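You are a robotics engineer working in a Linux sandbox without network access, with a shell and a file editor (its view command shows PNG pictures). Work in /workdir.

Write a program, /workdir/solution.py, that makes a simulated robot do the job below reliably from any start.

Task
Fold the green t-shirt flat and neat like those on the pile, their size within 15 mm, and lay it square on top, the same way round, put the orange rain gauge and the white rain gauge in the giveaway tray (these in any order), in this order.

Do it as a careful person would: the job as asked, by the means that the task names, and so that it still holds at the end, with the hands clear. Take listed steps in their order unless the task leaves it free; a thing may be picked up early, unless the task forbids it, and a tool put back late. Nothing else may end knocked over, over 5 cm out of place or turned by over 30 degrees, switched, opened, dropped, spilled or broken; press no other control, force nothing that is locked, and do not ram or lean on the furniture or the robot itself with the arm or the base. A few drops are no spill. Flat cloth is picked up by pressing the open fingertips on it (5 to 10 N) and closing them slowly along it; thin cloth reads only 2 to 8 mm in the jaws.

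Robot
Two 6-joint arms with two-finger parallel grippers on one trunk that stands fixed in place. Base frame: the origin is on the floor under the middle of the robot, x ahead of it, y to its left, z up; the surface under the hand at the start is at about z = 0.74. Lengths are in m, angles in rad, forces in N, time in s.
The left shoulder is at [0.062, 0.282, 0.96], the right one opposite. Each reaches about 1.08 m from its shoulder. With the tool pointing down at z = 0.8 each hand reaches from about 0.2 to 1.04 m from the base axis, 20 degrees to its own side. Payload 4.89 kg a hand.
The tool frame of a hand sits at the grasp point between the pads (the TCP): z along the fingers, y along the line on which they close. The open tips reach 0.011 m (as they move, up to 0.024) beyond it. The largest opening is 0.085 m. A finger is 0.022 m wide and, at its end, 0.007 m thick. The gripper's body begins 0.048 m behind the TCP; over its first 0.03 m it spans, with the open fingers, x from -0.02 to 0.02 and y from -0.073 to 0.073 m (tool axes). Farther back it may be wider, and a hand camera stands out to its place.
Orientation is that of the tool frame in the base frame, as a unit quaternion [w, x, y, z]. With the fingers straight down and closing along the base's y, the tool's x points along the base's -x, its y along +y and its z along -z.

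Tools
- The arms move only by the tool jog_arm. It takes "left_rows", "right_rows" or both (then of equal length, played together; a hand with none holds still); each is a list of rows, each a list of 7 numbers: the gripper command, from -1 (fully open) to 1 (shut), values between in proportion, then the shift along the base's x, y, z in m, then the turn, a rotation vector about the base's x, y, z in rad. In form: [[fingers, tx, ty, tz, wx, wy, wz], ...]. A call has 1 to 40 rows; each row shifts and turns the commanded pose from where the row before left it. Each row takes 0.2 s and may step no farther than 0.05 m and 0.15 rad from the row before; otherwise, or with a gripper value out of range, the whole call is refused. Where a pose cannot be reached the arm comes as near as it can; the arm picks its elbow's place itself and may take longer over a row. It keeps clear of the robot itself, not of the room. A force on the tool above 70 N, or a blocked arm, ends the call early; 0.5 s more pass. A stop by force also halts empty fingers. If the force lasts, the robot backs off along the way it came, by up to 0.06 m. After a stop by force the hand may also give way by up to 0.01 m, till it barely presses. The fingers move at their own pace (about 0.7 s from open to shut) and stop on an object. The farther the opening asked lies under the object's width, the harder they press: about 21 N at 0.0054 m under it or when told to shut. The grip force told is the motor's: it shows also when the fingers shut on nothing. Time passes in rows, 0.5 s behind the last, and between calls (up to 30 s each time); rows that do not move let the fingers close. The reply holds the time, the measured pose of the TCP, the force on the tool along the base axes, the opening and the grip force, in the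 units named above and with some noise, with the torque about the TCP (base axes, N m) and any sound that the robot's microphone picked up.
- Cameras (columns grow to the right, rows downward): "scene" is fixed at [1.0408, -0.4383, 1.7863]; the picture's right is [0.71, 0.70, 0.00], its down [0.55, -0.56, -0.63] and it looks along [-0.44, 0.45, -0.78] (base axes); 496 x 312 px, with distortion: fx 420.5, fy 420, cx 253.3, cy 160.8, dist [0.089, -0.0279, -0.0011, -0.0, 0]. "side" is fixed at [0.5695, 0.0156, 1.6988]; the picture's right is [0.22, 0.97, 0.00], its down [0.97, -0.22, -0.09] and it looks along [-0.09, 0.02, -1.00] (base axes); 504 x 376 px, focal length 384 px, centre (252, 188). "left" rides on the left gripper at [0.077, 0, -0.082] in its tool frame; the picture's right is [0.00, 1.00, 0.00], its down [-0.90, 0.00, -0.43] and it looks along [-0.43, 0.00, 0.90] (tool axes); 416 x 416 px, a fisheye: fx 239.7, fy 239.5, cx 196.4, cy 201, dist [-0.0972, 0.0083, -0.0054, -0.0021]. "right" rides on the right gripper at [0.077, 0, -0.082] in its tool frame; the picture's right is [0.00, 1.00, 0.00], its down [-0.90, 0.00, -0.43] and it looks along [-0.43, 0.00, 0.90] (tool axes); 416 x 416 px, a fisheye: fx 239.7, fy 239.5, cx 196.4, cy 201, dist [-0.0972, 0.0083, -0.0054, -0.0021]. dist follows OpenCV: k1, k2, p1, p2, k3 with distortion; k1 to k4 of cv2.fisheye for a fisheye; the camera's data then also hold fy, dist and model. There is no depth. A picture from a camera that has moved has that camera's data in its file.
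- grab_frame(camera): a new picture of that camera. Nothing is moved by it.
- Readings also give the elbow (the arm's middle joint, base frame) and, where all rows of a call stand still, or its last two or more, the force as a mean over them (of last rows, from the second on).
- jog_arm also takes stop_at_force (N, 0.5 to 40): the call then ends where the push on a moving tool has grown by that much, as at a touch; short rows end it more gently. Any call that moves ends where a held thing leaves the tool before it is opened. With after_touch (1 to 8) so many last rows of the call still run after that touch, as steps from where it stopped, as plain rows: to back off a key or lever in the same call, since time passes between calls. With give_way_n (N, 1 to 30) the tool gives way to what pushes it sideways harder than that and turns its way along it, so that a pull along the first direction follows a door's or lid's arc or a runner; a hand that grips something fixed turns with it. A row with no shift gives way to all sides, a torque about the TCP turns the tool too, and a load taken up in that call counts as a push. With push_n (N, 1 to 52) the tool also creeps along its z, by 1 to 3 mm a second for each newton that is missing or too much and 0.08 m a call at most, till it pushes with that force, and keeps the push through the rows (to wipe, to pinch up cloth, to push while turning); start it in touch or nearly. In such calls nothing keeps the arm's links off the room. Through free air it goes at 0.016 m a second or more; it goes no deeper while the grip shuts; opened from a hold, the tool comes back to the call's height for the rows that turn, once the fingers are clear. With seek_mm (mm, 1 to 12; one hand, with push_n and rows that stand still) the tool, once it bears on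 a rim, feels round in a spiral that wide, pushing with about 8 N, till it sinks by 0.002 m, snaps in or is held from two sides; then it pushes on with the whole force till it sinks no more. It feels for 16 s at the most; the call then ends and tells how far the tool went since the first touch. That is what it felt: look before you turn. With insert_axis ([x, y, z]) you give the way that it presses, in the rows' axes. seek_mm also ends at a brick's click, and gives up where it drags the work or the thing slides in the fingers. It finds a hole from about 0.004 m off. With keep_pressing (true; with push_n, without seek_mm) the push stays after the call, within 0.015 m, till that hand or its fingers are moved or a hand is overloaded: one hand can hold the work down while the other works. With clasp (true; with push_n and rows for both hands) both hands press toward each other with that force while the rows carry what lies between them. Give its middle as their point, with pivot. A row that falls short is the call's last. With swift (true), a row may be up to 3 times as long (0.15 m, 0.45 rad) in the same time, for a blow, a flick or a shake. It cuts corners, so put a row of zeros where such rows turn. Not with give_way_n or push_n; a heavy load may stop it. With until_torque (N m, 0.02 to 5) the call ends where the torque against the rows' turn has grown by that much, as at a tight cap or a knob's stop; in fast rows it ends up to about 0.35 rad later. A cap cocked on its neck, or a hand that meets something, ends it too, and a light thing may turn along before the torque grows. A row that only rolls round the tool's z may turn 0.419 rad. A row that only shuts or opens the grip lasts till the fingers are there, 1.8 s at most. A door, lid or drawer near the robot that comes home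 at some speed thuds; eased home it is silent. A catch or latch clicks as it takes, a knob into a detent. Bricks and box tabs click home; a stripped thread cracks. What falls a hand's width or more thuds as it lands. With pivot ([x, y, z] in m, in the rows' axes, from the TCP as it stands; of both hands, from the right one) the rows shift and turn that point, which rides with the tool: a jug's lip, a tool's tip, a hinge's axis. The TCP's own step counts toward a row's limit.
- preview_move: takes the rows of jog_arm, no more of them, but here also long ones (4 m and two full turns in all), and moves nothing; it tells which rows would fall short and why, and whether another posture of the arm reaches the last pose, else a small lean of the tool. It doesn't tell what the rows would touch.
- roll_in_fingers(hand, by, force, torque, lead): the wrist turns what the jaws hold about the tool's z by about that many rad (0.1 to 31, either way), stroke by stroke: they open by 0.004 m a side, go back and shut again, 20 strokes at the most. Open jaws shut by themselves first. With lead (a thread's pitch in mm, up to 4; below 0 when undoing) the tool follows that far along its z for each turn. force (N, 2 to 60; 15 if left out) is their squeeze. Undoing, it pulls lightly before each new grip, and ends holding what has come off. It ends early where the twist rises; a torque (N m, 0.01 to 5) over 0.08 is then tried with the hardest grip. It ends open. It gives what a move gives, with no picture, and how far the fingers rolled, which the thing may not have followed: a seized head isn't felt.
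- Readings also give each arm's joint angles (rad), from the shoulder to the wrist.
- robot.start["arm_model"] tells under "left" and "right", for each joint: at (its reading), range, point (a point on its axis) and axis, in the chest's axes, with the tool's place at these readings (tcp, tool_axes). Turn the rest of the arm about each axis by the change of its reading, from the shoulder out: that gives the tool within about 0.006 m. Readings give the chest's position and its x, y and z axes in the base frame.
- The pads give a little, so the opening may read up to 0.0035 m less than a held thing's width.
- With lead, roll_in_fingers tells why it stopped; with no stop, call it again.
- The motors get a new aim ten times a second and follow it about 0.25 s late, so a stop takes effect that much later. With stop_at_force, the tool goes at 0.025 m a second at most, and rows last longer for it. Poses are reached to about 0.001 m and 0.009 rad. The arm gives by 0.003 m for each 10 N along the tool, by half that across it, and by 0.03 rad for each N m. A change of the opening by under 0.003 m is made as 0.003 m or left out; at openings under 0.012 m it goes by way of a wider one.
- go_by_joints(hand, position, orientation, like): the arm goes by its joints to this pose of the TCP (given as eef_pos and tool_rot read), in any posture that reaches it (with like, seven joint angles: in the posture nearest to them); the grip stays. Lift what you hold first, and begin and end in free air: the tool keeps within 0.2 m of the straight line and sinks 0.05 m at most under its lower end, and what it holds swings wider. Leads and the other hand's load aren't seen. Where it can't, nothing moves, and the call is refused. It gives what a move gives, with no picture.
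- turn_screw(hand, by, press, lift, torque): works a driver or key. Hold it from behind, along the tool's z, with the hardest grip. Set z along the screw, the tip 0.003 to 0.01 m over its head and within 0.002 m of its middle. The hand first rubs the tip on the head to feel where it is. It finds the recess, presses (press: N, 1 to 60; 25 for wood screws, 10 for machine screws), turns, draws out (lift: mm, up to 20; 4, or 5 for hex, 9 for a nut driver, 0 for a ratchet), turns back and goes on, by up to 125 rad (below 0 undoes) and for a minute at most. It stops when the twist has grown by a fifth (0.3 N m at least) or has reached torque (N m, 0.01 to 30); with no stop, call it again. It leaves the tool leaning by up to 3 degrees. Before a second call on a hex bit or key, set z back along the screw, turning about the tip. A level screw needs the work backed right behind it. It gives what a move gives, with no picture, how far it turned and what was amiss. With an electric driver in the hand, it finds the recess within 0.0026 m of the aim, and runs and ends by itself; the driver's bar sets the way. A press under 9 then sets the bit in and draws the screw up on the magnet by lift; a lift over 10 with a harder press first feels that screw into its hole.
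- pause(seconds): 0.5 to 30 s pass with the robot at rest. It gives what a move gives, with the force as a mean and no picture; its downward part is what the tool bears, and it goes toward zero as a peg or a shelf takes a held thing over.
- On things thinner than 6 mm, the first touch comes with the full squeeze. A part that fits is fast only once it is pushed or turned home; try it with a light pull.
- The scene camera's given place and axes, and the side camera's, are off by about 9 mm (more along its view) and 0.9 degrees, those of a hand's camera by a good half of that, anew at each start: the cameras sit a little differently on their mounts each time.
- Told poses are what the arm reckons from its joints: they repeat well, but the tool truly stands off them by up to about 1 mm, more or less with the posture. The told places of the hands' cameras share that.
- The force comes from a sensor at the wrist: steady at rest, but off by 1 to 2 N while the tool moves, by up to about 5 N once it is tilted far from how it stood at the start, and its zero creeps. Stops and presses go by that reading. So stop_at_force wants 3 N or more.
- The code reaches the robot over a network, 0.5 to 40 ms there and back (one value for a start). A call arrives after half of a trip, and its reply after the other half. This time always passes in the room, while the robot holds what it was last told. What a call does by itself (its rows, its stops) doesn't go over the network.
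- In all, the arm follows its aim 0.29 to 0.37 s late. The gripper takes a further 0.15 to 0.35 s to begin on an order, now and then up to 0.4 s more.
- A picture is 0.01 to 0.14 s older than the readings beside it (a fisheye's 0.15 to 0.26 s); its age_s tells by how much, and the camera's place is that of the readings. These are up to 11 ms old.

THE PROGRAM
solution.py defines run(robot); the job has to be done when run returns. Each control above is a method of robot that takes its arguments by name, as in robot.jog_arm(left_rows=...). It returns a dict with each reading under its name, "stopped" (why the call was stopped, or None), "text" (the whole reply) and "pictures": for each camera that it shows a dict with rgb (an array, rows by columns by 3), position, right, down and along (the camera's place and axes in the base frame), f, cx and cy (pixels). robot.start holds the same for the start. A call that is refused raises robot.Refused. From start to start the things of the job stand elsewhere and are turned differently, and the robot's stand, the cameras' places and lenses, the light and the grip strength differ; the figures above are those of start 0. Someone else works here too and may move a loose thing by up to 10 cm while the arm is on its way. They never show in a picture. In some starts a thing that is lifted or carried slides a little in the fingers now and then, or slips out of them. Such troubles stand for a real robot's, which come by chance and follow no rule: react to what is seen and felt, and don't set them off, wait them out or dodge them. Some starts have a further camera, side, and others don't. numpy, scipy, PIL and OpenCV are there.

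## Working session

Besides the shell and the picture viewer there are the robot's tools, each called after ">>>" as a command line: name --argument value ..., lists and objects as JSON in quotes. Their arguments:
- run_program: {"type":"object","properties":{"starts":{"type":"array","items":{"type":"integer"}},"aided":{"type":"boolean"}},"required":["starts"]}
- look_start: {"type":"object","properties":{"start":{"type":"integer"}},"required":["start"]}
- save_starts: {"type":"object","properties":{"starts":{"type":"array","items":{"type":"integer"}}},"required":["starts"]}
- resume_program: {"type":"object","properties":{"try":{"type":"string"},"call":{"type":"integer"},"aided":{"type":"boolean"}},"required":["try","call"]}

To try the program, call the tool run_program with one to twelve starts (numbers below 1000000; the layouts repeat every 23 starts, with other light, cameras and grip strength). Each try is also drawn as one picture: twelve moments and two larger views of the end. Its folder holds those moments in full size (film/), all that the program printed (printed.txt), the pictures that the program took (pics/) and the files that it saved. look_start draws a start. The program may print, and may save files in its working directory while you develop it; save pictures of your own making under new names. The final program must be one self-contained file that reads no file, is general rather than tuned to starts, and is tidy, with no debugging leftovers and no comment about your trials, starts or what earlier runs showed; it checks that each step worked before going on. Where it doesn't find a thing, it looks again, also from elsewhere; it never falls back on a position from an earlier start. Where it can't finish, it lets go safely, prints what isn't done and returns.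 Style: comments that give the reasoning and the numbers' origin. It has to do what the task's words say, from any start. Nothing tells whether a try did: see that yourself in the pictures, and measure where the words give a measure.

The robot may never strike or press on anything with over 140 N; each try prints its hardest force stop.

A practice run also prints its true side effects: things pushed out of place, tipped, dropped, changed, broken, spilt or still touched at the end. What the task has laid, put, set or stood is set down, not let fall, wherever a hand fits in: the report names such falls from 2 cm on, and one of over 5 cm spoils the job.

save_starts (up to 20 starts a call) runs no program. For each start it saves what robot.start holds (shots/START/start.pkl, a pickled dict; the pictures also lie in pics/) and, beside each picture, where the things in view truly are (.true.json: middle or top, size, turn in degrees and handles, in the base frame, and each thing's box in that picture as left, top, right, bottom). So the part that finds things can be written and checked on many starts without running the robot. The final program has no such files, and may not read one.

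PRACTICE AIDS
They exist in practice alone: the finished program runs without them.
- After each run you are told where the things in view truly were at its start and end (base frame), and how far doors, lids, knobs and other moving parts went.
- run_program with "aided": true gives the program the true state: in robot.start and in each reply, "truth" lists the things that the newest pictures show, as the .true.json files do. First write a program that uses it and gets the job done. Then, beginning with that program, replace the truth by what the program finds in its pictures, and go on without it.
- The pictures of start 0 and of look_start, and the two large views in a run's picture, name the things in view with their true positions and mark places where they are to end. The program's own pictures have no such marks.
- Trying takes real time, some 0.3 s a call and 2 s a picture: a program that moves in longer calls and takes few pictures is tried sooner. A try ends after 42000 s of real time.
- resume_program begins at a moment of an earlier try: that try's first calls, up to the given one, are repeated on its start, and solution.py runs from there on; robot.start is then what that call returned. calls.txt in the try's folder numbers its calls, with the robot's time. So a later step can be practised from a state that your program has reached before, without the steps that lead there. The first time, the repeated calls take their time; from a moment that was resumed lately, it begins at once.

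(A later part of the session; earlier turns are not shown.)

```bash
cd /workdir && cat src/c_arms.py src/d_things.py
```

```text
# ---------------------------------------------------------------------------------------------------------
# Moving the arms

ROW_TIME = 0.2
STILL = {"time": 0.4}  # the arm follows 0.37 s late, and a picture is up to 0.26 s old
PLY = 0.0015  # jaws that read less than this are empty


class Arms:
    def __init__(self, robot):
        self.robot, self.state = robot, robot.start
        self.opening = {h: robot.start[h + "_grip_width"] for h in HANDS}
        self.mount = {h: np.zeros(6) for h in HANDS}
        self.holding, self.left_over = set(), ()

    def pose(self, hand):
        w, x, y, z = self.state[hand + "_tool_rot"]
        rotation = Rotation.from_quat([x, y, z, w])
        fingers = rotation.apply(UP)
        lean = np.arccos(np.clip(-fingers[2], -1, 1)) * direction(cx(fingers))
        yaw = -(rotation_of(pose(0j, 0, 0, lean)).inv() * rotation).as_rotvec()[2]
        joints, place = self.state[hand + "_joint angles"], np.array(self.state[hand + "_eef_pos"])
        near = SIDE[hand] * (joints[6] - joints[0])
        return pose(cx(place), place[2], near + wrap(yaw - near), lean)

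    def width(self, hand):
        return self.state[hand + "_grip_width"]

    def play(self, *steps, speed=0.24, **options):
        """Steps are dicts: a pose under a hand's name, an opening under "left_grip" or "right_grip",
        and a "speed" or a least "time". Returns why the arms stopped early, or None."""
        if not in_reach(*steps):
            raise Setback("a pose is out of reach")
        hands = [h for h in HANDS if any(h in step or h + "_grip" in step for step in steps)]
        now, opening = {h: self.pose(h) for h in hands}, self.opening
        rows, asked = {h: [] for h in hands}, []
        stretch = 3 if options.get("swift") else 1
        for number, step in enumerate(steps):
            goal = {h: step.get(h, now[h]) for h in hands}
            opening = {h: step.get(h + "_grip", opening[h]) for h in HANDS}
            pace = min(step.get("speed", speed) * ROW_TIME, 0.049 * stretch)
            count = int(np.ceil(max([1, step.get("time", 0) / ROW_TIME - 1e-6]
                                    + [np.linalg.norm((goal[h] - now[h])[:3]) / pace for h in hands]
                                    + [np.linalg.norm((goal[h] - now[h])[3:]) / (0.13 * stretch) for h in hands])))
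            for h in hands:
                between = np.linspace(now[h], goal[h], count + 1)
                rows[h] += [[np.clip(1 - 2 * opening[h] / MAX_OPENING, -1, 1), *(b - a)[:3],
                             *(rotation_of(b) * rotation_of(a).inv()).as_rotvec()] for a, b in zip(between, between[1:])]
            asked += [(number, opening)] * count
            now = goal
        for first in range(0, len(asked), 40):
            self.state = self.robot.jog_arm(**{h + "_rows": np.array(rows[h][first:first + 40]).tolist() for h in hands},
                                            **options)
            row = re.search(r"row (\d+)", self.state["stopped"] or "")
            number, self.opening = asked[min(first + (int(row.group(1)) if row else 40), len(asked)) - 1]
            if self.state["stopped"]:
                self.left_over = steps[number:]
                return self.state["stopped"]
        # An arm that would meet the other one, or cannot reach, halts without a word.
        if any(np.linalg.norm((self.pose(h) - now[h])[:3]) > 0.025 for h in hands):
            return "an arm fell short"
        return None

    def move(self, *steps, **options):
        """Play steps to their end. Something that only shifts in the jaws can be reported as lost, so the
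        opening decides whether it is."""
        for _ in range(4):
            stopped = self.play(*steps, **options)
            if any(self.width(h) < PLY for h in self.holding):
                raise Setback("the load slipped out of the fingers")
            if not stopped:
                return
            if "left the tool" not in stopped:
                break
            steps = self.left_over
        raise Setback(stopped)

    def touches(self, *steps):
        """Play steps slowly; whether they ended at a touch."""
        return self.play(*steps, stop_at_force=3) is not None

    def travel(self, goals, *then, **grips):
        """Hands go to their goals, together or one after the other, whichever keeps them farthest apart."""
        if not in_reach(goals):
            raise Setback("a pose is out of reach")
        now = {h: self.pose(h) for h in HANDS}
        plans = [[goals]] + [[{h: goals[h]}, goals] for h in goals if len(goals) == 2]
        steps = max(plans, key=lambda plan: min(least_gap([now] + [{**now, **step} for step in plan]), 0.05))
        self.move(*[{**step, **grips, "speed": 0.55} for step in steps], *then, swift=True)

    def raised(self, hand, dz):
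        p = self.pose(hand)
        return leaned(hand, cx(p), p[2] + dz, p[3], cx(p[4:]))

    def picture(self, hand):
        cam = dict(self.robot.grab_frame(camera=hand)["pictures"][hand])
        cam.update({key: np.array(cam[key], float) for key in ("position", *AXES)})
        return remounted(cam, self.mount[hand])

    def view(self, hand, point, z, **others):
        """The picture of a hand that hovers over a point with its fingers open."""
        self.travel({hand: leaned(hand, point, z), **others}, STILL, **{hand + "_grip": MAX_OPENING})
        return self.picture(hand)

    def calibrate(self, hand, point, z, find):
        """Learn a camera's mount error by looking at one mark from all round. find(cam, point) gives the mark's
        place at height z, or None. Returns the place, or None if the mark did not hold still or was hidden."""
        out, cams = outward(hand, point), []
        # Yaw and lean relative to the arm, the camera's distance, and where in the picture the mark is to lie.
        for yaw, lean, distance, right, down in (
                (1.7, 0.7, 0.45, 0, 0), (1.7, 0.3, 0.25, 0, -0.4), (0, 0.35, 0.4, 0.6, -0.2), (0, 0.3 + 0.5j, 0.3, 0, -0.2),
                (0, 0.7, 0.35, 0, -0.75), (0, 0.3 - 0.5j, 0.3, 0, -0.2), (0, 0.35, 0.4, -0.6, -0.2),
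                (-1.7, 0.3, 0.25, 0, -0.4), (-1.7, 0.7, 0.45, 0, 0)):
            p = pose(point, z, out + yaw, lean * turned(out))
            ray = np.array([-0.43 - 0.9 * down, right, 0.9 - 0.43 * down])
            p[:3] -= rotation_of(p).apply(np.array([0.077, 0, -0.082]) + distance * ray / np.linalg.norm(ray))
            p[2] = max(p[2], TABLE + 0.17)
            if reachable(hand, p):
                self.travel({hand: p}, STILL)
                cams.append(self.picture(hand))
        error, mark = np.zeros(6), xyz(point, z)
        for _ in range(2):
            seen = [(cam, find(remounted(cam, error), cx(mark))) for cam in cams]
            sightings = [(cam, project(remounted(cam, error), xyz(found, mark[2]))) for cam, found in seen if found]
            if len(sightings) < 5:
                return None
            error, mark, misfit = fit_mount(sightings, mark)
        if misfit > 1.5:
            return None
        self.mount[hand] = self.mount[hand] + error
        return cx(mark)
# ---------------------------------------------------------------------------------------------------------
# The table

class Table:
    """The table's near edge and left end, and the part of it on which the shirt is worked."""

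    def __init__(self, arms):
        self.arms = arms
        cams = self.overview(0.48, 1.25)
        # The table is brighter than the floor. The robot's own beam makes such an edge too, but nearer.
        xs = np.arange(0.14, 0.8, 0.003)
        jumps = sum(brightness_steps(cam, 1j * np.linspace(-0.5, 0.3, 81), 1, xs) for cam in cams)
        self.near = xs[(jumps == ndimage.maximum_filter1d(jumps, 9)) & (jumps > 0.5 * jumps.max())].max()
        self.cams = self.overview(self.near + 0.33, 1.2)
        ys, line = np.arange(0.3, 1.0, 0.003), self.near + np.linspace(0.03, 0.5, 48)
        jumps_left = sum(np.abs(brightness_steps(cam, line, 1j, ys)) for cam in (cams[0], self.cams[0]))
        self.left = ys[np.argmax(jumps_left)]
        if min(jumps.max(), jumps_left.max()) < 0.03:
            raise Setback("the table's edges are not to be seen")
        self.far = self.near + 0.55  # boxes stand behind this
        # Things are set aside from this corner on; nearer than 0.25 they would be under the left arm's base.
        self.corner = complex(max(self.near, 0.25), self.left)

    def overview(self, x, z):
        self.arms.travel({h: leaned(h, complex(x, y), z) for h, y in zip(HANDS, (0.25, -0.45))}, STILL)
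        return [self.arms.picture(h) for h in HANDS]

    def grid(self, right, left, step):
        return Grid(complex(self.near - 0.05, right), complex(self.far, left), step)

    def lookouts(self, hand, last):
        """Places to look from: where the thing was last seen, then others across that hand's side of the table."""
        ys = self.left - np.array([0.35, 0.6, 0.1]) if hand == "left" else (-0.55, -0.3, -0.8, -0.05)
        return [last] * (last is not None) + [complex(self.near + dx, y) for y in ys for dx in (0.2, 0.38)]

    def rest(self, hand):
        """Where a hand waits, out of the other one's way and view."""
        y = max(self.left - 0.15, 0.42) if hand == "left" else -0.45
        return pose(complex(np.clip(self.near + 0.2, 0.5, 0.75), y), 1.04)


# ---------------------------------------------------------------------------------------------------------
# The gauges and the tray: the left hand's work

GAUGE_GRIP = TABLE + 0.08
SLOT = 0.037  # two feet stand this far from the tray's middle, clear of its walls and of each other


class Giveaways:
    def __init__(self, arms, table, cloth):
        self.arms, self.table, self.cloth = arms, table, cloth
        self.area = table.grid(table.left - 0.8, table.left + 0.03, 0.004)
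        self.places = {colour: find_gauge(table.cams[0], colour, self.area.points) for colour in GAUGES}
        self.tray, self.home = find_tray(table.cams[0], self.area, 0.05), None

    def locate_gauge(self, colour):
        for lookout in self.table.lookouts("left", self.places[colour]):
            # From a little in front of the gauge its foot shows under the mouth.
            place = find_gauge(self.arms.view("left", lookout - 0.05, 1.0), colour, self.area.points)
            if place:
                self.places[colour] = place
                return place
        raise Setback(f"the {colour} gauge is not to be seen standing")

    def locate_tray(self):
        for lookout in self.table.lookouts("left", self.tray and self.tray[0]):
            for _ in range(2):
                # Only from right above is the tray's outline that of its rim.
                tray = find_tray(self.arms.view("left", lookout + 0.06, 1.02), around(lookout, 0.3, 0.002), 0.05)
                if tray is None:
                    break
                if abs(tray[0] - lookout) < 0.04:
                    self.tray = tray
                    return tray
                lookout = tray[0]
        raise Setback("the tray is not to be seen")

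    def calibrate(self):
        for colour in GAUGES * 2:
            def find(cam, near):
                return find_gauge(cam, colour, around(near, 0.03, 0.003).points)
            if self.arms.calibrate("left", self.locate_gauge(colour), TABLE + FOOT_TOP, find):
                return
        raise Setback("the left camera could not be aligned")

    def others(self, moved):
        return [place for colour, place in self.places.items() if colour != moved and place]

    def obstacles(self, moved):
        """Points on everything but the thing that is moved; a gauge counts wide enough to keep the fingers off it."""
        points = [self.cloth] + [place + 0.035 * np.r_[0, turned(np.arange(0, 6.2, 0.4))] for place in self.others(moved)]
        if moved != "tray":
            points.append(self.area.points[inside(self.area.points, *self.tray, TRAY_SIZE)])
        return cKDTree(vec(np.concatenate(points)))

    def route(self, start, goals, obstacles, clearance):
        """The best way along the table to one of the goals, with one bend: (bend, goal)."""
        bends = self.area.points[::8, ::8].ravel()
        bends = bends[(bends.real > self.table.near + 0.05) & (bends.real < self.table.far - clearance)
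                      & (bends.imag < self.table.left - 0.05) & (np.abs(bends - cx(BASE["left"])) < 0.92)]
        shares, best = np.linspace(0, 1, 25)[:, None], []
        for goal in goals:
            via = np.append(bends, (start + goal) / 2)
            points = np.vstack([start + shares * (via - start), via + shares * (goal - via)])
            crowding = np.maximum(clearance - obstacles.query(vec(points))[0], 0)
            costs = np.abs(via - start) + np.abs(goal - via) + 100 * crowding.max(0) + 10 * crowding.sum(0)
            best.append((costs.min(), via[np.argmin(costs)], goal))
        return min(best, key=lambda route: route[0])[1:]

    def hand_room(self, p, moved):
        """The room between the hand in that pose and the gauges that stay."""
        tubes = [[*xyz(place, GAUGE_GRIP), 0.022] for place in self.others(moved)]
        return gap(limbs("left", p), np.array(tubes)) if tubes else 1.0

    def gauge_grip(self, colour, path, long_way):
        """Yaws at each point of a path, and the lean, with which the hand can carry a gauge along it. The lean is
        about the closing line and stays the same, so the pads lie along the tube and the gauge stays upright.
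        In the tray the fingers close across it, since the other gauge is beside them along it."""
        options = []
        for first in np.arange(-1.6, 1.7, 0.4):
            for last in [first, 0] if long_way is None else [np.angle(long_way), np.angle(-long_way)]:
                yaws = np.linspace(first, last, len(path))
                for lean in (0, 0.15, 0.3, 0.45):
                    poses = [pose(point, GAUGE_GRIP, yaw, lean * turned(yaw)) for point, yaw in zip(path, yaws)]
                    if all(reachable("left", shifted(p, dz=dz)) for p in poses for dz in (0, 0.07)):
                        across = min((abs(place - path[0] - side * 0.04j * turned(first))
                                      for place in self.others(colour) for side in (1, -1)), default=1)
                        options.append((abs(first) + abs(last) + 5 * lean + 100 * max(0.065 - across, 0), poses))
                        break
        if not options:
            raise Setback(f"the {colour} gauge is out of reach")
        return min(options, key=lambda option: option[0])[1]

    def carry_gauge(self, colour, goals, slot=None):
        """Carry a gauge just above the table, where a slip does no harm, to one of the goals; from there it is
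        lifted over the tray's wall if it has a slot to go to. Returns where it was set down."""
        arms, place = self.arms, self.locate_gauge(colour)
        for _ in range(4):
            path = [place, *self.route(place, goals, self.obstacles(colour), 0.036)] + [slot] * (slot is not None)
            poses = self.gauge_grip(colour, path, slot and self.tray[1])
            over = shifted(poses[0], dz=0.07)
            arms.travel({"left": leaned("left", place, 0.96, over[3], cx(over[4:]))}, {"left": over}, STILL, left_grip=0.075)
            # A last look from close by, in case the gauge was moved meanwhile.
            seen = find_gauge(arms.picture("left"), colour, around(place, 0.15, 0.004).points) or self.locate_gauge(colour)
            place, moved = seen, abs(seen - place) > 0.005
            self.places[colour] = place
            if not moved:
                break
        if moved or arms.touches({"left": shifted(poses[0], place - path[0])}):
            raise Setback(f"the fingers did not get round the {colour} gauge")
        arms.move({"left_grip": 0})
        if not 0.03 < arms.width("left") < 0.05:
            raise Setback(f"the fingers missed the {colour} gauge")
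        arms.holding.add("left")
        steps = [shifted(p, dz=0.008) for p in poses[:3]]
        if slot:
            steps += [shifted(p, dz=TRAY_RIM - TABLE + 0.008) for p in poses[2:]] + [shifted(poses[3], dz=0.02)]
        self.places[colour] = None
        arms.move(*[{"left": p} for p in steps], speed=0.2)
        arms.touches({"left": shifted(poses[-1], dz=-0.002)})
        self.let_go()
        self.places[colour] = path[-1]
        return path[-1]

    def let_go(self):
        """Set down what is still held, open, and go up."""
        arms = self.arms
        if "left" in arms.holding and arms.width("left") > 0.03 and arms.pose("left")[2] > GAUGE_GRIP + 0.005:
            arms.touches({"left": shifted(arms.pose("left"), dz=GAUGE_GRIP - 0.002 - arms.pose("left")[2])})
        arms.holding.clear()
        arms.play({"left_grip": min(arms.width("left") + 0.033, MAX_OPENING)})
        arms.play({"left": arms.raised("left", max(0.95 - arms.pose("left")[2], 0))})

    def until(self, done, step, failure):
        """Repeat a step until a look shows that it is done."""
        for _ in range(5):
            try:
                step()
                if done():
                    return
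            except Setback as setback:
                print("Once more:", setback)
                self.let_go()
        raise Setback(failure)

    def slide_tray(self, goal, goal_way):
        """Pinch a wall and slide the tray."""
        arms, (middle, way) = self.arms, self.locate_tray()
        turn = np.angle((goal_way / way) ** 2) / 2
        path = [middle, *self.route(middle, [goal], self.obstacles("tray"), 0.1)]
        options = []
        for wall in (TRAY_SIZE.real / 2 - 0.002) * np.array([1, -1, 0.81j, -0.81j]):
            for yaw in (np.angle(1j * wall * way), np.angle(-1j * wall * way)):
                poses = [pose(point + wall * way * turned(k * turn), TRAY_RIM - 0.002, yaw + k * turn)
                         for point, k in zip(path, (0, 1, 1))]
                if all(reachable("left", shifted(p, dz=dz)) for p in poses for dz in (0, 0.08)):
                    # Pulled by its leading wall, the tray follows without twisting in the fingers.
                    room = min(self.hand_room(p, "tray") for p in poses)
                    options.append((0.2 * abs(yaw) - direction(wall * way / (goal - middle)).real
                                    + 100 * max(0.025 - room, 0), poses))
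        if not options:
            raise Setback("the tray is out of reach")
        poses = min(options, key=lambda option: option[0])[1]
        arms.travel({"left": leaned("left", cx(poses[0]), 0.95, poses[0][3])}, {"left": shifted(poses[0], dz=0.04)},
                    left_grip=0.035)
        if arms.touches({"left": poses[0]}):
            raise Setback("the fingers did not get round the tray's wall")
        arms.holding.add("left")
        arms.move({"left_grip": 0}, *[{"left": shifted(p, dz=0.001)} for p in poses[1:]], {"left": poses[2]}, speed=0.2)
        self.tray = goal, goal_way
        self.let_go()

    def tray_at(self, goal, goal_way):
        middle, way = self.locate_tray()
        return abs(middle - goal) < 0.015 and abs(np.angle((way / goal_way) ** 2)) < 0.3

    def set_aside(self):
        """Gauges and tray go to the table's left end, the tray in the near corner."""
        self.calibrate()
        self.locate_tray()
        spots = self.table.corner - 0.045j + np.array([0.23, 0.305, 0.38])
        for colour in sorted(GAUGES, key=lambda colour: -self.locate_gauge(colour).imag):
            def free():
                return [s for s in spots if self.obstacles(colour).query(vec(s))[0] > 0.03][:1]
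            self.until(lambda: np.abs(self.locate_gauge(colour) - spots).min() < 0.02,
                       lambda: self.carry_gauge(colour, free()), f"the {colour} gauge could not be set aside")
        self.home = self.locate_tray()
        goal = self.table.corner + 0.085 - 0.065j, 1j ** round(np.angle(self.home[1]) / (np.pi / 2))
        self.until(lambda: self.tray_at(*goal), lambda: self.slide_tray(*goal), "the tray could not be set aside")
        self.cloth = self.cloth[:0]

    def restore_tray(self):
        if self.home:
            for colour in GAUGES:
                with suppress(Setback):
                    self.locate_gauge(colour)
            self.until(lambda: self.tray_at(*self.home), lambda: self.slide_tray(*self.home),
                       "the tray is not back in its place")

    def in_tray(self, colour):
        return inside(self.locate_gauge(colour), *self.tray, TRAY_SIZE - 0.03 - 0.03j)

    def put_in_tray(self, colour):
        middle, way = self.locate_tray()
        # The slot farther from the other gauge: the free one, or the one that the other will not have to pass.
        end = max((way, -way), key=lambda end: sum(abs(middle + SLOT * end - place) for place in self.others(colour)))
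        slot = middle + SLOT * end
        gates = [slot + 0.103j * way, slot - 0.103j * way, middle + 0.118 * end]
        self.carry_gauge(colour, [gate for gate in gates if gate.real > self.table.near + 0.03], slot)

    def fill_tray(self):
        for colour in GAUGES:
            self.until(lambda: self.in_tray(colour), lambda: self.in_tray(colour) or self.put_in_tray(colour),
                       f"the {colour} gauge is not in the tray")
```

```bash
cd /workdir && cat src/e_pile.py src/g_run.py dev/hook.py
```

```text
# ---------------------------------------------------------------------------------------------------------
# The pile: the right hand's work

PILE_SIZE, PILE_TOP = 0.244 + 0.215j, TABLE + 0.062
# The drop on the pile's top shirt: its place and way in the pile's own axes, and its height.
PILE_MARK = -0.027 + 0.005j, turned(0.023), PILE_TOP - 0.007
ASKEW = 0.1  # the lowest shirt lies askew, so a pushed pile settles turned by this much against the fingers' line


class Pile:
    def __init__(self, arms, table):
        self.arms, self.table, self.mark, self.home = arms, table, PILE_MARK, None
        # How far each side stands out beyond the pile's size; every push tells it better.
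        self.slack = dict.fromkeys((1, -1, 1j, -1j), 0.005)
        self.search(table.cams[1])

        def find(cam, near):
            return (find_drop(cam, near, self.mark[2]) or [None])[0]
        if not any(arms.calibrate("right", self.locate(), self.mark[2], find) for _ in range(3)):
            raise Setback("the right camera could not be aligned")
        self.locate()

    def search(self, cam):
        """The pile is the green rectangle of its size round a drop."""
        grid = self.table.grid(-1.1, 0.1, 0.002)
        for lookout in self.table.lookouts("right", None):
            view = colours(cam, grid.points, self.mark[2])
            cloth = ndimage.binary_fill_holes(green(view))
            for drop in sorted(drops(grid, view), key=lambda drop: drop[0].imag):
                self.place_by(drop)
                if cloth[inside(grid.points, self.middle, self.way, 0.9 * PILE_SIZE)].mean() > 0.85:
                    return
            cam = self.arms.view("right", lookout, 1.2)
        raise Setback("the pile is not to be seen")

    def place_by(self, drop):
        self.way = drop[1] / self.mark[1]
        self.middle = drop[0] - self.way * self.mark[0]

    def picture(self):
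        return self.arms.view("right", self.middle + 0.04, 1.06)

    def locate(self):
        """Find the pile from right above; returns the place of its drop."""
        for _ in range(3):
            cam, guess = self.picture(), self.middle + self.way * self.mark[0]
            drop = find_drop(cam, guess, self.mark[2])
            if drop is None:
                self.search(cam)
                continue
            self.place_by(drop)
            if abs(drop[0] - guess) < 0.04:
                return drop[0]
        raise Setback("the pile is not to be seen")

    def hides(self, cam, points):
        """Which points of the table lie behind the pile in a picture."""
        eye, height = cx(cam["position"]), cam["position"][2] - TABLE
        return np.any([inside(points + (eye - points) * rise / height, self.middle, self.way, PILE_SIZE + 0.04 + 0.04j)
                       for rise in (0, 0.03, 0.06)], 0)

    def slide(self, goal, goal_way):
        """Two open fingers, pressed on top, draw and turn the pile; it keeps its shape."""
        arms = self.arms
        turn = goal_way / self.way
        press = pose(self.middle - 0.03, PILE_TOP + 0.004)
        arms.travel({"right": leaned("right", cx(press), 0.92)}, {"right": shifted(press, dz=0.015)},
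                    {"right": press, "speed": 0.04}, right_grip=MAX_OPENING)
        arms.play({"right": pose(goal - 0.03 * turn, press[2], np.angle(turn))}, speed=0.1, push_n=14)
        arms.move({"right": arms.raised("right", 0.1)})
        self.middle, self.way = goal, goal_way
        self.locate()

    def plan_push(self, middle, way, face):
        """A push toward home in one of the pile's own four directions: the poses from above down to the pile,
        along the arc, and back up, and where the pile then lies. None if that way is no use or out of reach."""
        home, home_way = self.home
        error, twist = (home - middle) / way / face, np.angle(home_way / way)
        length = abs(error) if abs(np.angle(error)) < 0.6 else error.real
        if length < 0.01:
            return None
        # A long push stops short, so that a second one can correct it.
        length -= 0.05 * (length > 0.15)
        # Two fingers 0.09 apart steer the pile round no tighter bend than 0.4 m, and 0.2 rad sideways.
        turn = np.clip(twist, -length / 0.4, length / 0.4)
        drift = np.clip(np.angle(error) - turn / 2, -0.2, 0.2)
        count = int(np.ceil(length / 0.03))
        normals = way * face * turned(turn * np.arange(count + 1) / count)
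        path = middle + np.r_[0, np.cumsum(normals[1:] + normals[:-1]) / 2 * turned(drift) * length / count]
        half = (PILE_SIZE.imag if face.imag else PILE_SIZE.real) / 2 + self.slack[face]
        yaws = np.unwrap(np.angle(normals * turned(ASKEW)))
        # The fingers lean, so that the hand stays off the shirt on top. Far out they also cant, one above the other.
        for lean in (0.4, 0.3, 0.3 + 0.15j, 0.3 - 0.15j, 0.3 + 0.3j, 0.3 - 0.3j):
            poses = [advanced(pose(point - half * n, TABLE + 0.012 + 0.046 * abs(lean.imag), yaw, lean * turned(yaw)),
                              -OPEN_TIPS) for point, n, yaw in zip(path, normals, yaws)]
            before, after = shifted(poses[0], -0.035 * normals[0]), shifted(poses[-1], -0.03 * normals[-1])
            if all(reachable("right", p) for p in (before, *poses, after)):
                over = [leaned("right", cx(p), 0.93, p[3], cx(p[4:])) for p in (before, after)]
                steps = [{"right": p} for p in (over[0], before, *poses, after, over[1])]
                if in_reach(*steps):
                    return face, steps, path[-1], normals[-1] / face
        return None

    def next_push(self, middle, way):
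        error = (self.home[0] - middle) / way
        faces = sorted(self.slack, key=lambda face: -(error / face).real) if abs(error) > 0.016 else []
        return next(filter(None, (self.plan_push(middle, way, face) for face in faces)), None)

    def can_return(self, middle, way):
        for _ in range(4):
            middle, way = (self.next_push(middle, way) or (middle, way))[-2:]
        return abs(self.home[0] - middle) < 0.02 and abs(np.angle(self.home[1] / way)) < 0.2

    def push_home(self):
        """With the shirt on top the pile is pushed from the side, low down, by two open fingers."""
        if self.home is None:
            return
        self.locate()
        for _ in range(7):
            push = self.next_push(self.middle, self.way)
            if push is None:
                break
            face, steps, goal, _ = push
            self.arms.travel(*steps[:2])
            self.arms.play({**steps[2], "speed": 0.08}, *steps[3:-2], speed=0.15)
            self.arms.play(*steps[-2:])
            self.middle, self.way = push[-2:]
            self.locate()
            self.slack[face] = np.clip(self.slack[face] + ((self.middle - goal) / self.way / face).real, -0.015, 0.02)
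        if abs(self.home[0] - self.middle) > 0.04 or abs(np.angle(self.home[1] / self.way)) > 0.45:
            raise Setback("the pile is not back in its place")
# ---------------------------------------------------------------------------------------------------------

def run(robot):
    arms, undone = Arms(robot), []

    def attempt(step):
        try:
            step()
            return True
        except (Setback, robot.Refused) as setback:
            undone.append(str(setback))
            return False

    try:
        table = Table(arms)
        pile = Pile(arms, table)
        shirt = Shirt(arms, table, pile)
        heap = shirt.look(pile.middle + 0.35j)
        arms.travel({"right": table.rest("right")})
        giveaways = Giveaways(arms, table, heap.line)
    except (Setback, robot.Refused) as setback:
        print("Nothing is done:", setback)
        return

    def fold():
        flaw = shirt.fold_onto_pile()
        if flaw:
            undone.append("the shirt is on the pile, but " + flaw)

    folded = attempt(giveaways.set_aside) and attempt(fold)
    if arms.holding:
        attempt(shirt.put_down)
    attempt(pile.push_home)
    attempt(lambda: arms.travel({"right": table.rest("right")}))
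    attempt(giveaways.restore_tray)
    if folded:
        attempt(giveaways.fill_tray)
    else:
        undone.append("the shirt is not on the pile, so the gauges were not put in the tray")
    attempt(lambda: arms.travel({h: table.rest(h) for h in HANDS}))
    print("Not done: " + "; ".join(undone) if undone else "The shirt is on the pile and both gauges are in the tray.")
"""Development wrapper: logs what the program does and sees, beside the truth."""
import sys,os,pickle,traceback,time
import numpy as np, cv2
import prog as P
from prog import *
np.set_printoptions(precision=3,suppress=True,linewidth=220)
G=type('G',(),dict(truth=[],n=0,calls=0,arms=None,opt={},cam=None))
def start_no(): return int(os.getcwd().split('start')[-1].split('_')[0])
def thing(name):
    t=[t for t in G.truth if t['name']==name and 'centre' in t]
    return max(t,key=lambda t:t['centre'][2]) if t else None
def where():
    return '>'.join(f.name for f in traceback.extract_stack() if 'prog.py' in f.filename and f.name not in('run','attempt','fold','play','move','until','<lambda>','<genexpr>','fold_onto_pile'))
def save(tag,rgb):
    G.n+=1; cv2.imwrite('v%02d_%s.png'%(G.n,tag),np.clip(rgb,0,255).astype('u1')[:,:,::-1])
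def c(z): return None if z is None else '%.3f%+.3fj'%(z.real,z.imag)
class Robot:
    def __init__(s,r): s.r=r; s.start=r.start; s.Refused=r.Refused; G.truth=r.start.get('truth',[])
    def jog_arm(s,**k):
        t=time.time(); r=s.r.jog_arm(**k); G.calls+=1
        print('  jog#%d t=%.1f'%(G.calls,r['clock']),where(),'L',np.array(r['left_eef_pos']),'%.4f'%r['left_grip_width'],'R',np.array(r['right_eef_pos']),'%.4f'%r['right_grip_width'],'F %.0f %.0f'%(np.linalg.norm(r['left_wrist_force']),np.linalg.norm(r['right_wrist_force'])),('STOP '+r['stopped'][:150]) if r['stopped'] else '', 'SOUND '+r['text'][r['text'].find('sound')-20:][:80].replace('\n',' ') if 'sound' in r['text'] else '')
        return r
    def grab_frame(s,camera):
        r=s.r.grab_frame(camera=camera); G.calls+=1; G.truth=r.get('truth',[]); return r
def wrap_(cls,name):
    def deco(f):
        o=getattr(cls,name); setattr(cls,name,lambda s,*a,**k:f(o,s,*a,**k))
    return deco
def draw(s,t):
    v=np.clip(s.view,0,255).astype('u1').copy(); px=lambda z:tuple(int(k) for k in s.grid.index(z)[::-1])
    for z in s.line[::4]: v[px(z)[::-1]]=(255,255,0)
    m=s.lettering()
    if m: cv2.line(v,px(m[0]),px(m[0]+0.12*m[1]),(255,0,255),1)
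    if t and 'own_corners' in t:
        for q,n in zip(t['own_corners']+[t['neck']],'ABDCN'): q=px(complex(*q[:2])); cv2.putText(v,n,q,0,0.45,(255,0,0),1); cv2.circle(v,q,2,(255,0,0),-1)
    return v,px
def shirt_truth(tag):
    t=thing('green t-shirt')
    if t: print('SHIRT',tag,'open',t.get('lies_open'),'own',t.get('own_corners'),'neck',t['neck'],'top',t['top_z'])
    return t
@wrap_(Arms,'picture')
def _(o,a,h): G.arms=a; G.cam=o(a,h); return G.cam
@wrap_(Arms,'calibrate')
def _(o,a,h,*x): r=o(a,h,*x); print('CAL',h,c(r),a.mount[h]*1000); return r
@wrap_(Table,'__init__')
def _(o,t,a): o(t,a); G.table=t; print('TABLE',t.near,t.left)
@wrap_(Setback,'__init__')
def _(o,e,*a): print('SETBACK',a,where()); o(e,*a)
@wrap_(Giveaways,'locate_gauge')
def _(o,g,col):
    try: r=o(g,col)
    except Setback: pickle.dump((G.cam,G.truth),open('g%03d.pkl'%G.calls,'wb')); raise
    t=thing(col+' rain gauge'); print('GAUGE',col,c(r),'err',t and c(r-complex(*t['centre'][:2])),t and t['tilt']); return r
@wrap_(Giveaways,'locate_tray')
def _(o,g):
    r=o(g); t=thing('giveaway tray'); print('TRAY',c(r[0]),'%.2f'%np.angle(r[1]),'err',t and (c(r[0]-complex(*t['centre'][:2])),'%.3f'%(np.angle((r[1]/turned(np.radians(t['yaw'])))**2)/2))); return r
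@wrap_(Pile,'locate')
def _(o,p):
    r=o(p); t=thing('folded green t-shirt'); print('PILE',c(p.middle),'%.3f'%np.angle(p.way),'err',t and (c(p.middle-complex(*t['centre'][:2])),'%.3f'%np.angle(p.way/turned(np.radians(t['yaw']+90)))),'home',p.home and (c(p.home[0]),'%.3f'%np.angle(p.home[1]))); return r
@wrap_(Pile,'slide')
def _(o,p,g,w): print('SLIDE to',c(g),'%.2f'%np.angle(w)); o(p,g,w)
@wrap_(Shirt,'shape')
def _(o,sh,cam):
    tag=where().replace('>look','').split('>')[-1] or 'first'; t=shirt_truth(tag); G.shirt=sh
    try: s=o(sh,cam)
    except Setback: save('none',colours(cam,sh.grid.points,TABLE)); raise
    save(tag,draw(s,t)[0]); pickle.dump((cam,t,sh.grid,(sh.pile.middle,sh.pile.way)),open('c%02d_%s.pkl'%(G.n,tag),'wb')); return s
@wrap_(Shirt,'halved')
def _(o,sh,s):
    r=o(sh,s); m=s.lettering()
    if m:
        fold,out,bow=s.edge(m[0],-m[1],0.11)
        if abs(fold-m[0])<0.1: print('HALF ok' if r else 'HALF no','below %.3f bow %.4f skew %.3f'%(abs(fold-m[0]),bow,np.angle(-out/m[1])),np.array([s.reach(fold+1j*out*a,-out) for a in(-0.1,-0.058,0.058,0.1)]))
    return r
@wrap_(Shirt,'look')
def _(o,sh,*a):
    if G.arms.state['clock']>G.opt.get('clock',1e9): raise TimeoutError
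    return o(sh,*a)
def oblique(a,mid,u,z=0.9,ks=(1,1j,-1j,-1)):
    V=[]; K=[]
    for k in ks:
        n=u*k; out=outward('right',mid); p=pose(mid-0.19*n,z,out+wrap(np.angle(n)-out),0.5*n)
        if reachable('right',p) and reachable('right',shifted(p,dz=0.1)):
            a.move({'right':a.raised('right',0.05)},{'right':shifted(p,dz=0.1)},{'right':p},STILL,speed=0.5,swift=True); K.append(a.picture('right')); V.append(K[-1]['rgb'][::-1,::-1][130:330,50:380])
    if V: save('oblique',np.vstack(V)); pickle.dump((K,mid,u),open('o%02d.pkl'%G.n,'wb'))
    a.move({'right':a.raised('right',0.12)})
def result(pile,tag):
    t=thing('green t-shirt'); p=thing('folded green t-shirt'); g=around(pile.middle,0.19,0.001); v=colours(G.cam,g.points,0.822)
    m,u=(complex(*p['centre'][:2]),turned(np.radians(p['yaw']+90))) if p else (pile.middle,pile.way)
    s=Shape(g,v,blobs(cloth_mask(v),1)[0]); v,px=draw(s,t)
    for q in m+u*np.array([-.122-.1075j,.122-.1075j,.122+.1075j,-.122+.1075j]): cv2.circle(v,px(q),2,(0,0,255),-1)
    if t and 'corners' in t:
        K=(cx(np.array(t['corners']))-m)/u; print('RESULT',tag,'corners',np.round(K,3),'sides',np.round(np.abs(K-np.roll(K,1)),3),'own',np.round((cx(np.array(t['own_corners']+[t['neck']]))-m)/u,3),'top',t['top_z'],'pile seen',bool(p))
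    L=(s.line-m)/u; k=s.lettering(); print('OUTLINE x %.3f %.3f y %.3f %.3f'%(L.real.min(),L.real.max(),L.imag.min(),L.imag.max()),'letters',k and (c((k[0]-m)/u),'%.3f'%np.angle(k[1]/u)),'mark',c(pile.mark[0]))
    save(tag,v); pickle.dump((G.cam,t,p,(pile.middle,pile.way)),open('c%02d_%s.pkl'%(G.n,tag),'wb'))
@wrap_(Shirt,'flaw')
def _(o,sh):
    r=o(sh); print('FLAW',r); result(sh.pile,'laid')
    if G.opt.get('oblique',1): oblique(sh.arms,sh.pile.middle,sh.pile.way)
    return r if G.opt.get('retry') else None
@wrap_(Pile,'push_home')
def _(o,p):
    try: o(p)
    finally:
        if p.mark is not PILE_MARK: result(p,'home')
def go(robot,f=None,**opt):
    G.opt=opt; sys.stdout=open('log.txt','w',buffering=1)
    try: (f or run)(Robot(robot))
    except Exception: print('CRASH',traceback.format_exc())
```

```bash
cd /workdir && cat src/f_shirt.py
```

```text
# ---------------------------------------------------------------------------------------------------------
# The shirt

FOLD = -0.235  # the fold across the middle comes out about 5 mm below the pinches, at half the shirt's length
SIDE_FOLD = 0.104  # half the pile's width, less the fold's own roundness


def laying_steps(hold, half, pile, pile_way):
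    """The carry to the pile and the Z that is laid on it. Hung from its left fold line, the halved shirt is drawn
    across the pile to the right, which lays down the right sleeve and side; going back lays the body over them,
    and the left sleeve and side trail beneath the hands. Moves are taut, so the hands' path sets both edges."""
    fold, way, length = half
    # A little stretch keeps the held line from sagging.
    span = hold.line + 0.008 * direction(hold.line)
    line, left = span * pile_way / way, 1j * pile_way
    middle = pile + pile_way * (((hold.middle - fold) / way).real - length / 2)

    def over(across, height, tilt=0.0, lean=0.0):
        # While the cloth hangs free its folded end is held lower, or that edge would curl up.
        return hold.at(middle + across * left - tilt * height * pile_way, line * np.cos(tilt) * turned(tilt),
                       PILE_TOP + height, abs(line) * np.sin(tilt), -lean * left)
    lifted = hold.middle - 0.2j * way, span, PILE_TOP + 0.39
    carry = [hold.at(hold.middle - 0.03j * way, span, TABLE + 0.08), hold.at(*lifted, 0.03),
             *hold.swung(lifted, (middle + 0.2 * left - 0.05 * pile_way, line, lifted[2]), 0.04), over(0.2, 0.32, 0.2)]
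    lay = [over(0.08, 0.26, 0.2), over(0, 0.2, 0.1), over(-0.06, 0.17), over(-0.2, 0.17), over(-0.1, 0.15),
           over(0.044, 0.05, lean=0.55), over(0.094, 0.022, lean=0.55)]
    return carry, lay


class Shirt:
    def __init__(self, arms, table, pile):
        self.arms, self.table, self.pile = arms, table, pile
        # The middle of the work: within both arms' reach, between the pile and the things set aside.
        self.spot = complex(min(table.near + 0.25, 0.84), np.clip(0, pile.middle.imag + 0.47, table.left - 0.48))
        self.grid = Grid(complex(table.near - 0.08, self.spot.imag - 0.6), complex(table.near + 0.68, self.spot.imag + 0.48),
                         0.0015)
        self.seen = None

    # Looking

    def shape(self, cam):
        view = colours(cam, self.grid.points, TABLE + 0.004)
        found = blobs(cloth_mask(view) & ~self.pile.hides(cam, self.grid.points), 0.01 / self.grid.step ** 2)
        if not found:
            raise Setback("the shirt is not to be seen")
        return Shape(self.grid, view, found[0])

    def look(self, point=None):
        """The shirt in the right hand's picture; if it is not well inside that, it is looked at from over it."""
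        places = self.table.lookouts("right", self.spot - 0.02 if point is None else point)
        for _ in range(len(places)):
            point = places.pop(0)
            cam = self.arms.view("right", point, 1.13, left=self.table.rest("left"))
            try:
                self.seen = self.shape(cam)
            except Setback:
                continue
            if abs(self.seen.middle - point) < 0.16 or leaned("right", self.seen.middle, 1.13) is None:
                return self.seen
            places.insert(0, self.seen.middle)
        raise Setback("the shirt is not to be seen")

    # Holding

    def pinch(self, poses, opening=0.045):
        """Press the tips on the cloth (the arm's give makes that about 8 N) and close them along it."""
        if poses is None:
            raise Setback("there is no way to reach the cloth there")
        for deeper in (0, 0.002):
            def above(dz):
                return {h: shifted(p, dz=dz - deeper) for h, p in poses.items()}
            self.arms.travel(above(0.08), above(0.018), {**above(0), "time": 0.4}, {h + "_grip": 0 for h in poses},
                             **{h + "_grip": opening for h in poses})
            if all(self.arms.width(h) > PLY for h in poses):
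                self.arms.holding.update(poses)
                return poses
            self.release(poses)
        raise Setback("the fingers found no cloth")

    def tip_pinch(self, hand, tip, inward, surface=TABLE, turn=0.0):
        return plan_pinch({hand: (tip + 0.017 * inward, 1j * inward)}, surface, turn,
                          standing=self.arms.pose(HANDS[hand == "left"]))

    def release(self, hands=HANDS, opening=0.038):
        """Open, and draw the fingers back along themselves, which leaves the pinched fold where it lies."""
        self.arms.holding.difference_update(hands)
        back = {h: advanced(self.arms.pose(h), -0.035) for h in hands}
        up = {h: leaned(h, cx(p), p[2] + 0.05, p[3], cx(p[4:])) for h, p in back.items()}
        self.arms.move({h + "_grip": opening for h in hands}, {**back, "speed": 0.175}, {**up, "speed": 0.4}, swift=True)

    def put_down(self):
        """After a setback the free hands stand aside, and cloth that is still held is trailed down on the table.
        Its lowest point, which is a free corner, then lies to the left."""
        arms = self.arms
        holders = [h for h in HANDS if h in arms.holding and arms.width(h) > PLY][-1:]
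        arms.holding.clear()
        for hand in HANDS:
            if hand not in holders:
                arms.play({hand + "_grip": 0.05}, {hand: shifted(arms.pose(hand), -0.02, 0.06)})
                arms.play({hand: self.table.rest(hand)}, speed=0.5, swift=True)
        for hand in holders:
            end = complex(self.spot.real - 0.04, max(self.spot.imag - 0.15, self.pile.middle.imag + 0.2))
            start = complex(end.real, min(end.imag + 0.3, self.table.left - 0.25))
            arms.play({hand: shifted(arms.pose(hand), -0.03, 0.08)}, {hand: leaned(hand, start, 1.3)}, STILL,
                      {hand: leaned(hand, end, TABLE + 0.04)}, speed=0.3, swift=True)
            self.release([hand])

    def hang(self, hold, middle, line, z, way, tilt=0.0, first=0.1):
        """Lift the cloth to hang there, or as little farther that way as the arms need to reach; returns where."""
        for _ in range(15):
            if in_reach(hold.at(middle - 0.015 * way, line, z, tilt)):
                break
            middle += 0.015 * way
        raised = (hold.middle + 0.2 * (middle - hold.middle), hold.line * turned(0.1 * turn_between(hold.line, line)),
                  TABLE + first)
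        self.arms.move(hold.at(*raised), *hold.swung(raised, (middle, line, z), tilt), {"time": 0.2}, speed=0.3, swift=True)
        return middle

    def drag_down(self, hold, start, goal, line, depth, tilt=0.0, lean=0.0):
        """Lower hanging cloth at 45 degrees or flatter, so that it lies down taut behind the hands. Fingers that
        lean back lay the pinched fold down flat."""
        way = direction(goal - start)
        self.arms.move(hold.at(start, line, TABLE + min(depth, abs(goal - start) - 0.02), tilt),
                       hold.at(goal - 0.07 * way, line, TABLE + 0.052, lean=-lean * way),
                       {**hold.at(goal, line, TABLE + 0.012, lean=-lean * way), "speed": 0.12})

    # Spreading

    def free_tip(self, shirt, attempt):
        """The tip to hang the shirt from. The sleeve to the left of the print is best: the shirt then lands face up."""
        mark = shirt.lettering()
        sleeves = shirt.sleeve_tip([1 if shirt.shows_print else -1]), shirt.sleeve_tip()
        outer = shirt.line[shirt.line.imag > shirt.middle.imag] - shirt.middle
        tips = ([shirt.tip(1j * mark[1])] if mark else []) + [sleeve[1:] for sleeve in sleeves if sleeve[0] < 0.006]
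        tips += [shirt.tip(direction(outer[np.argmax(np.abs(outer))])), shirt.tip(1), shirt.tip(-1j), shirt.tip(-1)]
        tips = [tip for tip in tips if tip[0].real > self.table.near + 0.01 and any(self.tip_pinch(h, *tip) for h in HANDS)]
        if not tips:
            raise Setback("no part of the shirt is within reach")
        return tips[attempt % len(tips)]

    def shake_out(self, tip, inward):
        """Hung from a sleeve's tip, the shirt's lowest point is the opposite corner of the hem. Laid down by
        these two it shows the other sleeve; hung from that sleeve and the hem's corner it falls open."""
        arms, spot = self.arms, self.spot
        if self.tip_pinch("right", tip, inward) is None:
            arms.travel({"right": self.table.rest("right")})
            self.pinch(self.tip_pinch("left", tip, inward))
            self.put_down()
            tip, inward = self.look().tip(-1j)
        self.pinch(self.tip_pinch("right", tip, inward))

        def right(y, z):
            return {"right": leaned("right", spot - 0.02 + 1j * y, z)}
        arms.move({"right": arms.raised("right", 0.08)}, {**right(0.1, 1.36), "speed": 0.4}, {"time": 0.6},
                  right(0, 1.25), right(-0.26, 1.165), {**right(-0.4, 0.98), "left": leaned("left", spot + 0.03 + 0.08j, 1.1)},
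                  STILL, speed=0.3, swift=True)
        tip, inward = self.shape(arms.picture("left")).tip(1j)
        if tip.imag < spot.imag - 0.14:
            raise Setback("the shirt hung short, so it was not held by a free tip")
        self.pinch(self.tip_pinch("left", tip, inward))
        hold = Hold({h: pose(cx(arms.pose(h)), TABLE) for h in HANDS})
        start = self.hang(hold, spot - 0.15 - 0.05j, 0.42j, 1.117, -1)
        arms.move(STILL, hold.at(start, 0.42j, 1.057), {**hold.at(start + 0.33, 0.42j, TABLE + 0.027), "speed": 0.25})
        self.release(["right"])
        # The left hand keeps its corner and leans out of the view.
        p = arms.pose("left")
        arms.move({"left": leaned("left", cx(p), p[2], 0, -0.4j)}, swift=True)
        misfit, tip, inward = self.shape(arms.view("right", spot - 0.05 - 0.1j, 1.17)).sleeve_tip()
        if misfit > 0.012 or tip.imag < start.imag:
            raise Setback("no free sleeve shows beside the hem")
        p = arms.pose("left")
        hold = Hold({"left": p, **self.pinch(self.tip_pinch("right", tip, inward, turn=turn_between(cx(p) - tip, 1j)))})
        # The line from the sleeve's tip to the hem's corner slants by 0.28 against the side seam.
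        line, z = direction(0.28 + 1j), TABLE + 0.507
        start = self.hang(hold, spot + 0.33 + 0.06j, 0.28 * line, z, -1, 0.05)
        if arms.touches(hold.at(start, 0.335 * line, z, 0.05)):
            line *= abs(cx(arms.pose("left") - arms.pose("right"))) - 0.03
        else:
            line *= 0.335
        self.drag_down(hold, start, complex(max(start.real - 0.53, self.table.near - 0.01), start.imag), line, 0.497, 0.05)
        self.release()

    def hem_pinch(self, shirt):
        """Poses at both corners of a hem that lies straight, and the way from it to the collar; else None."""
        misfit, origin, way = shirt.match(HEM_PIECE)
        if misfit > 0.0105:
            return None
        corners = [shirt.tip(way * (1j * side - 1), origin + way * mirrored(HEM_CORNER, side))[0]
                   + way * (0.022 - 0.02j * side) for side in (1, -1)]
        corners.sort(key=lambda corner: -(corner * turned(-1)).real)
        for left, right in (corners, corners[::-1]):
            poses = plan_pinch({"left": (left, way), "right": (right, way)}, turn=turn_between(left - right, 1))
            if poses and min(left.real, right.real) > self.table.near + 0.01:
                return poses, way
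        return None

    def lay_by_hem(self, poses, way, face_up):
        """Hung from its hem the shirt sheds every fold. It is then drawn away from its front, which so comes up."""
        hold = Hold(self.pinch(poses))
        front = (way if face_up else -way) / hold.line
        drag, span = -1j * np.sign(front.imag), min(abs(hold.line) + 0.005, 0.32)
        goal = complex(min(self.table.near + 0.24, 0.83), self.spot.imag + 0.03) + 0.235 * drag
        start = self.hang(hold, goal - 0.5 * drag, span, TABLE + 0.5, drag)
        self.drag_down(hold, start, goal, span, 0.455)
        self.release()

    # Folding

    def middle_pinch(self, shirt):
        """Poses for the fold across the middle; None unless the shirt lies face up at its full width there.
        Each pinch is measured from the lettering and, where that shows, from the armpit on its side."""
        mark = shirt.lettering()
        if mark is None:
            return None
        middle, way = mark
        targets = {}
        for hand in HANDS:
            out = SIDE[hand] * 1j * way
            armpit = shirt.notch(middle + HALF_CHEST * out)
            off = 0 if armpit is None else ((armpit - middle) / way).real
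            point = middle + way * (FOLD - LETTERING + off / 2)
            half = shirt.reach(point, out)
            if abs(off) > 0.02 or abs(half - HALF_CHEST + 0.004) > 0.022 or shirt.reach(point, -way) < 0.1:
                return None
            targets[hand] = point + out * (half - 0.02), way
        # On a far table the pinches move inward to stay on the table and within reach.
        for inset in (0, 0.015, 0.03):
            moved = {h: (point - SIDE[h] * 1j * way * inset, way) for h, (point, _) in targets.items()}
            poses = plan_pinch(moved, turn=turn_between(1j * way, 1))
            if poses and min(point.real for point, _ in moved.values()) > self.table.near + 0.012:
                return poses
        return None

    def fold_half(self, poses):
        """Pinched at both ends of a line and lifted, cloth hangs folded along it, and the fold is straight
        because it is taut. Drawn toward the hem's side, the lower half ends underneath; a slide of 0.12 beyond
        the hanging length pulls it flat."""
        hold = Hold(self.pinch(poses, 0.04))
        span, near = abs(hold.line), self.table.near
        # On a far table the fold lies farther left, for the left arm's reach and to leave room for the pile.
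        fold = complex(min(near + 0.24, 0.82), min(self.spot.imag + 0.12 + 1.5 * max(near - 0.43, 0), 0.25,
                                                   self.table.left - 0.26))
        start = self.hang(hold, fold - 0.35j, span, TABLE + 0.28, 1j, first=0.2)
        self.drag_down(hold, start, fold, span, 0.23, lean=0.5)
        self.release(opening=0.03)

    def halved(self, shirt):
        """Middle of the fold, way to the collar and length of a shirt that is well folded in half, else None."""
        mark = shirt.lettering()
        if mark is None:
            return None
        fold, out, bow = shirt.edge(mark[0], -mark[1], 0.11)
        # The collar's points make the length, or the hem where it shows beyond the sloping shoulders.
        length = max(shirt.reach(fold + 1j * out * across, -out) for across in (-0.1, -0.058, 0.058, 0.1))
        if abs(fold - mark[0]) > 0.06 or bow > 0.01 or abs(np.angle(-out / mark[1])) > 0.07:
            return None
        return (fold, -out, length) if abs(length - PILE_SIZE.real) < 0.013 else None

    def halve(self):
        """Look, do the step that fits what is seen, and look again, till the shirt lies folded in half."""
        since_shake, stuck = [], 0
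        for _ in range(14):
            before = self.seen
            shirt = self.look(before and before.middle + 0.02)
            if self.halved(shirt):
                return
            # A step that has left the shirt as it was is not tried in the same way again.
            same = before is not None and abs(shirt.middle - before.middle) < 0.01 and abs(shirt.area - before.area) < 0.002
            stuck = (stuck + 1) * same
            try:
                middle = since_shake.count("half") < 2 and self.middle_pinch(shirt)
                hem = not middle and since_shake.count("hem") < 2 and self.hem_pinch(shirt)
                if middle:
                    since_shake.append("half")
                    self.fold_half(middle)
                elif hem:
                    since_shake.append("hem")
                    self.lay_by_hem(*hem, shirt.shows_print)
                else:
                    since_shake.clear()
                    self.shake_out(*self.free_tip(shirt, stuck))
            except Setback as setback:
                print("Once more:", setback)
                self.put_down()
        raise Setback("the shirt would not fold in half")

    def side_pinch(self, half):
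        """Poses on the left fold line of the halved shirt, near the fold and on the shoulder."""
        fold, way, length = half
        points = [fold + way * (along + 1j * SIDE_FOLD) for along in (0.014, length - 0.043)]
        poses = plan_pinch({h: (point, 1j * way) for h, point in zip(HANDS, points)}, TABLE + 2 * PLY,
                           np.angle(1 / way), -0.35j)
        if poses is None:
            raise Setback("the halved shirt is out of reach")
        return poses

    def can_lay(self, poses, half, middle, way, clearance):
        steps = sum(laying_steps(Hold(poses), half, middle, way), [])
        return in_reach(*steps) and least_gap(steps, 2) > clearance

    def fetch_pile(self, poses, half):
        """Slide the pile to where both hands reach all over it: not far, and best along an arc by which it can be
        pushed back."""
        home, home_way = self.pile.home = self.pile.home or (self.pile.middle, self.pile.way)
        goals = []
        for x in np.arange(max(self.table.near + 0.14, 0.46), self.table.near + 0.42, 0.02):
            for y in np.arange(home.imag, self.seen.line.imag.min() - 0.145, 0.02):
                chord = complex(x, y) - home
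                arc = 2 * np.angle(chord / (1j * home_way))
                for way in turned(np.arange(-0.4, 0.15, 0.1)):
                    turn = np.angle(way / home_way)
                    # The left hand has to get to the right of the pile's near end.
                    stretch = abs(complex(x, y) - way * (0.11 + 0.2j) - cx(BASE["left"]))
                    if stretch < 1.08 and abs(turn) < min(abs(chord) / 0.45 + 0.1, 0.8):
                        goals.append((abs(chord) + 0.5 * abs(chord.real) + 0.3 * abs(chord) * abs(turn - arc)
                                      + 0.1 * abs(turn) + 3 * max(stretch - 1.02, 0), complex(x, y), way))
        for _, goal, way in sorted(goals, key=lambda goal: goal[0]):
            # The pile stays about a centimetre behind the fingers.
            if self.pile.can_return(goal, way) and all(self.can_lay(poses, half, goal - short, way, CLEARANCE)
                                                       for short in (0.02j, 0)):
                self.pile.slide(goal, way)
                return
        raise Setback("there is no place at which both hands reach the pile")

    def lay_on_pile(self):
        self.pile.locate()
        for _ in range(4):
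            half = self.halved(self.seen)
            if half is None:
                raise Setback("the halved shirt was disturbed")
            poses = self.side_pinch(half)
            if self.can_lay(poses, half, self.pile.middle, self.pile.way, CLEARANCE - 0.005):
                break
            self.fetch_pile(poses, half)
            self.look(self.seen.middle + 0.02)
        else:
            raise Setback("the pile does not come within reach")
        carry, lay = laying_steps(Hold(self.pinch(poses, 0.04)), half, self.pile.middle, self.pile.way)
        self.arms.move(*carry, STILL, speed=0.3, swift=True)
        self.arms.move(*lay[:-1], {**lay[-1], "speed": 0.09}, speed=0.2)
        self.release(opening=0.03)

    def flaw(self):
        """What is amiss with the shirt on the pile, or None; the pile is from now on known by the shirt's drop."""
        pile, z = self.pile, PILE_TOP + 0.02
        self.arms.travel({"left": self.table.rest("left")})
        grid = around(pile.middle, 0.24, 0.001)
        view = colours(pile.picture(), grid.points, z)
        stack = Shape(grid, view, blobs(cloth_mask(view), 1)[0])
        drop = min(drops(grid, view), key=lambda drop: abs(drop[0] - pile.middle), default=None)
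        if drop is None:
            return "its print is covered"
        pile.mark = (drop[0] - pile.middle) / pile.way, drop[1] / pile.way, z
        mark = stack.lettering()
        if mark is None:
            return "it is creased"
        if abs(np.angle(mark[1] / pile.way)) > 0.12 or abs(pile.mark[0] + 0.023) > 0.02:
            return "it does not lie square"
        if not inside(stack.line, pile.middle, pile.way, PILE_SIZE + 0.03 + 0.03j).all():
            return "it sticks out"
        return None

    def take_off_pile(self):
        """Whatever of the shirt is on the pile goes back on the table."""
        pile = self.pile
        try:
            try:
                poses = self.tip_pinch("right", *self.shape(pile.picture()).tip(1j))
            except Setback:
                poses = None
            self.pinch(poses or self.tip_pinch("right", pile.middle + 0.03j * pile.way, pile.way, PILE_TOP + 3 * PLY))
        except Setback as setback:
            print("Once more:", setback)
        self.put_down()
        pile.mark = PILE_MARK

    def fold_onto_pile(self):
        """Returns what is still amiss after the last attempt, or None."""
        for attempts_left in (2, 1, 0):
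            self.halve()
            try:
                self.lay_on_pile()
                flaw = self.flaw()
            except Setback as setback:
                flaw = str(setback)
                self.put_down()
            if flaw is None or not attempts_left and self.pile.mark is not PILE_MARK:
                return flaw
            print("Once more:", flaw)
            self.take_off_pile()
            self.pile.push_home()
        raise Setback("the shirt is not folded on the pile")
```

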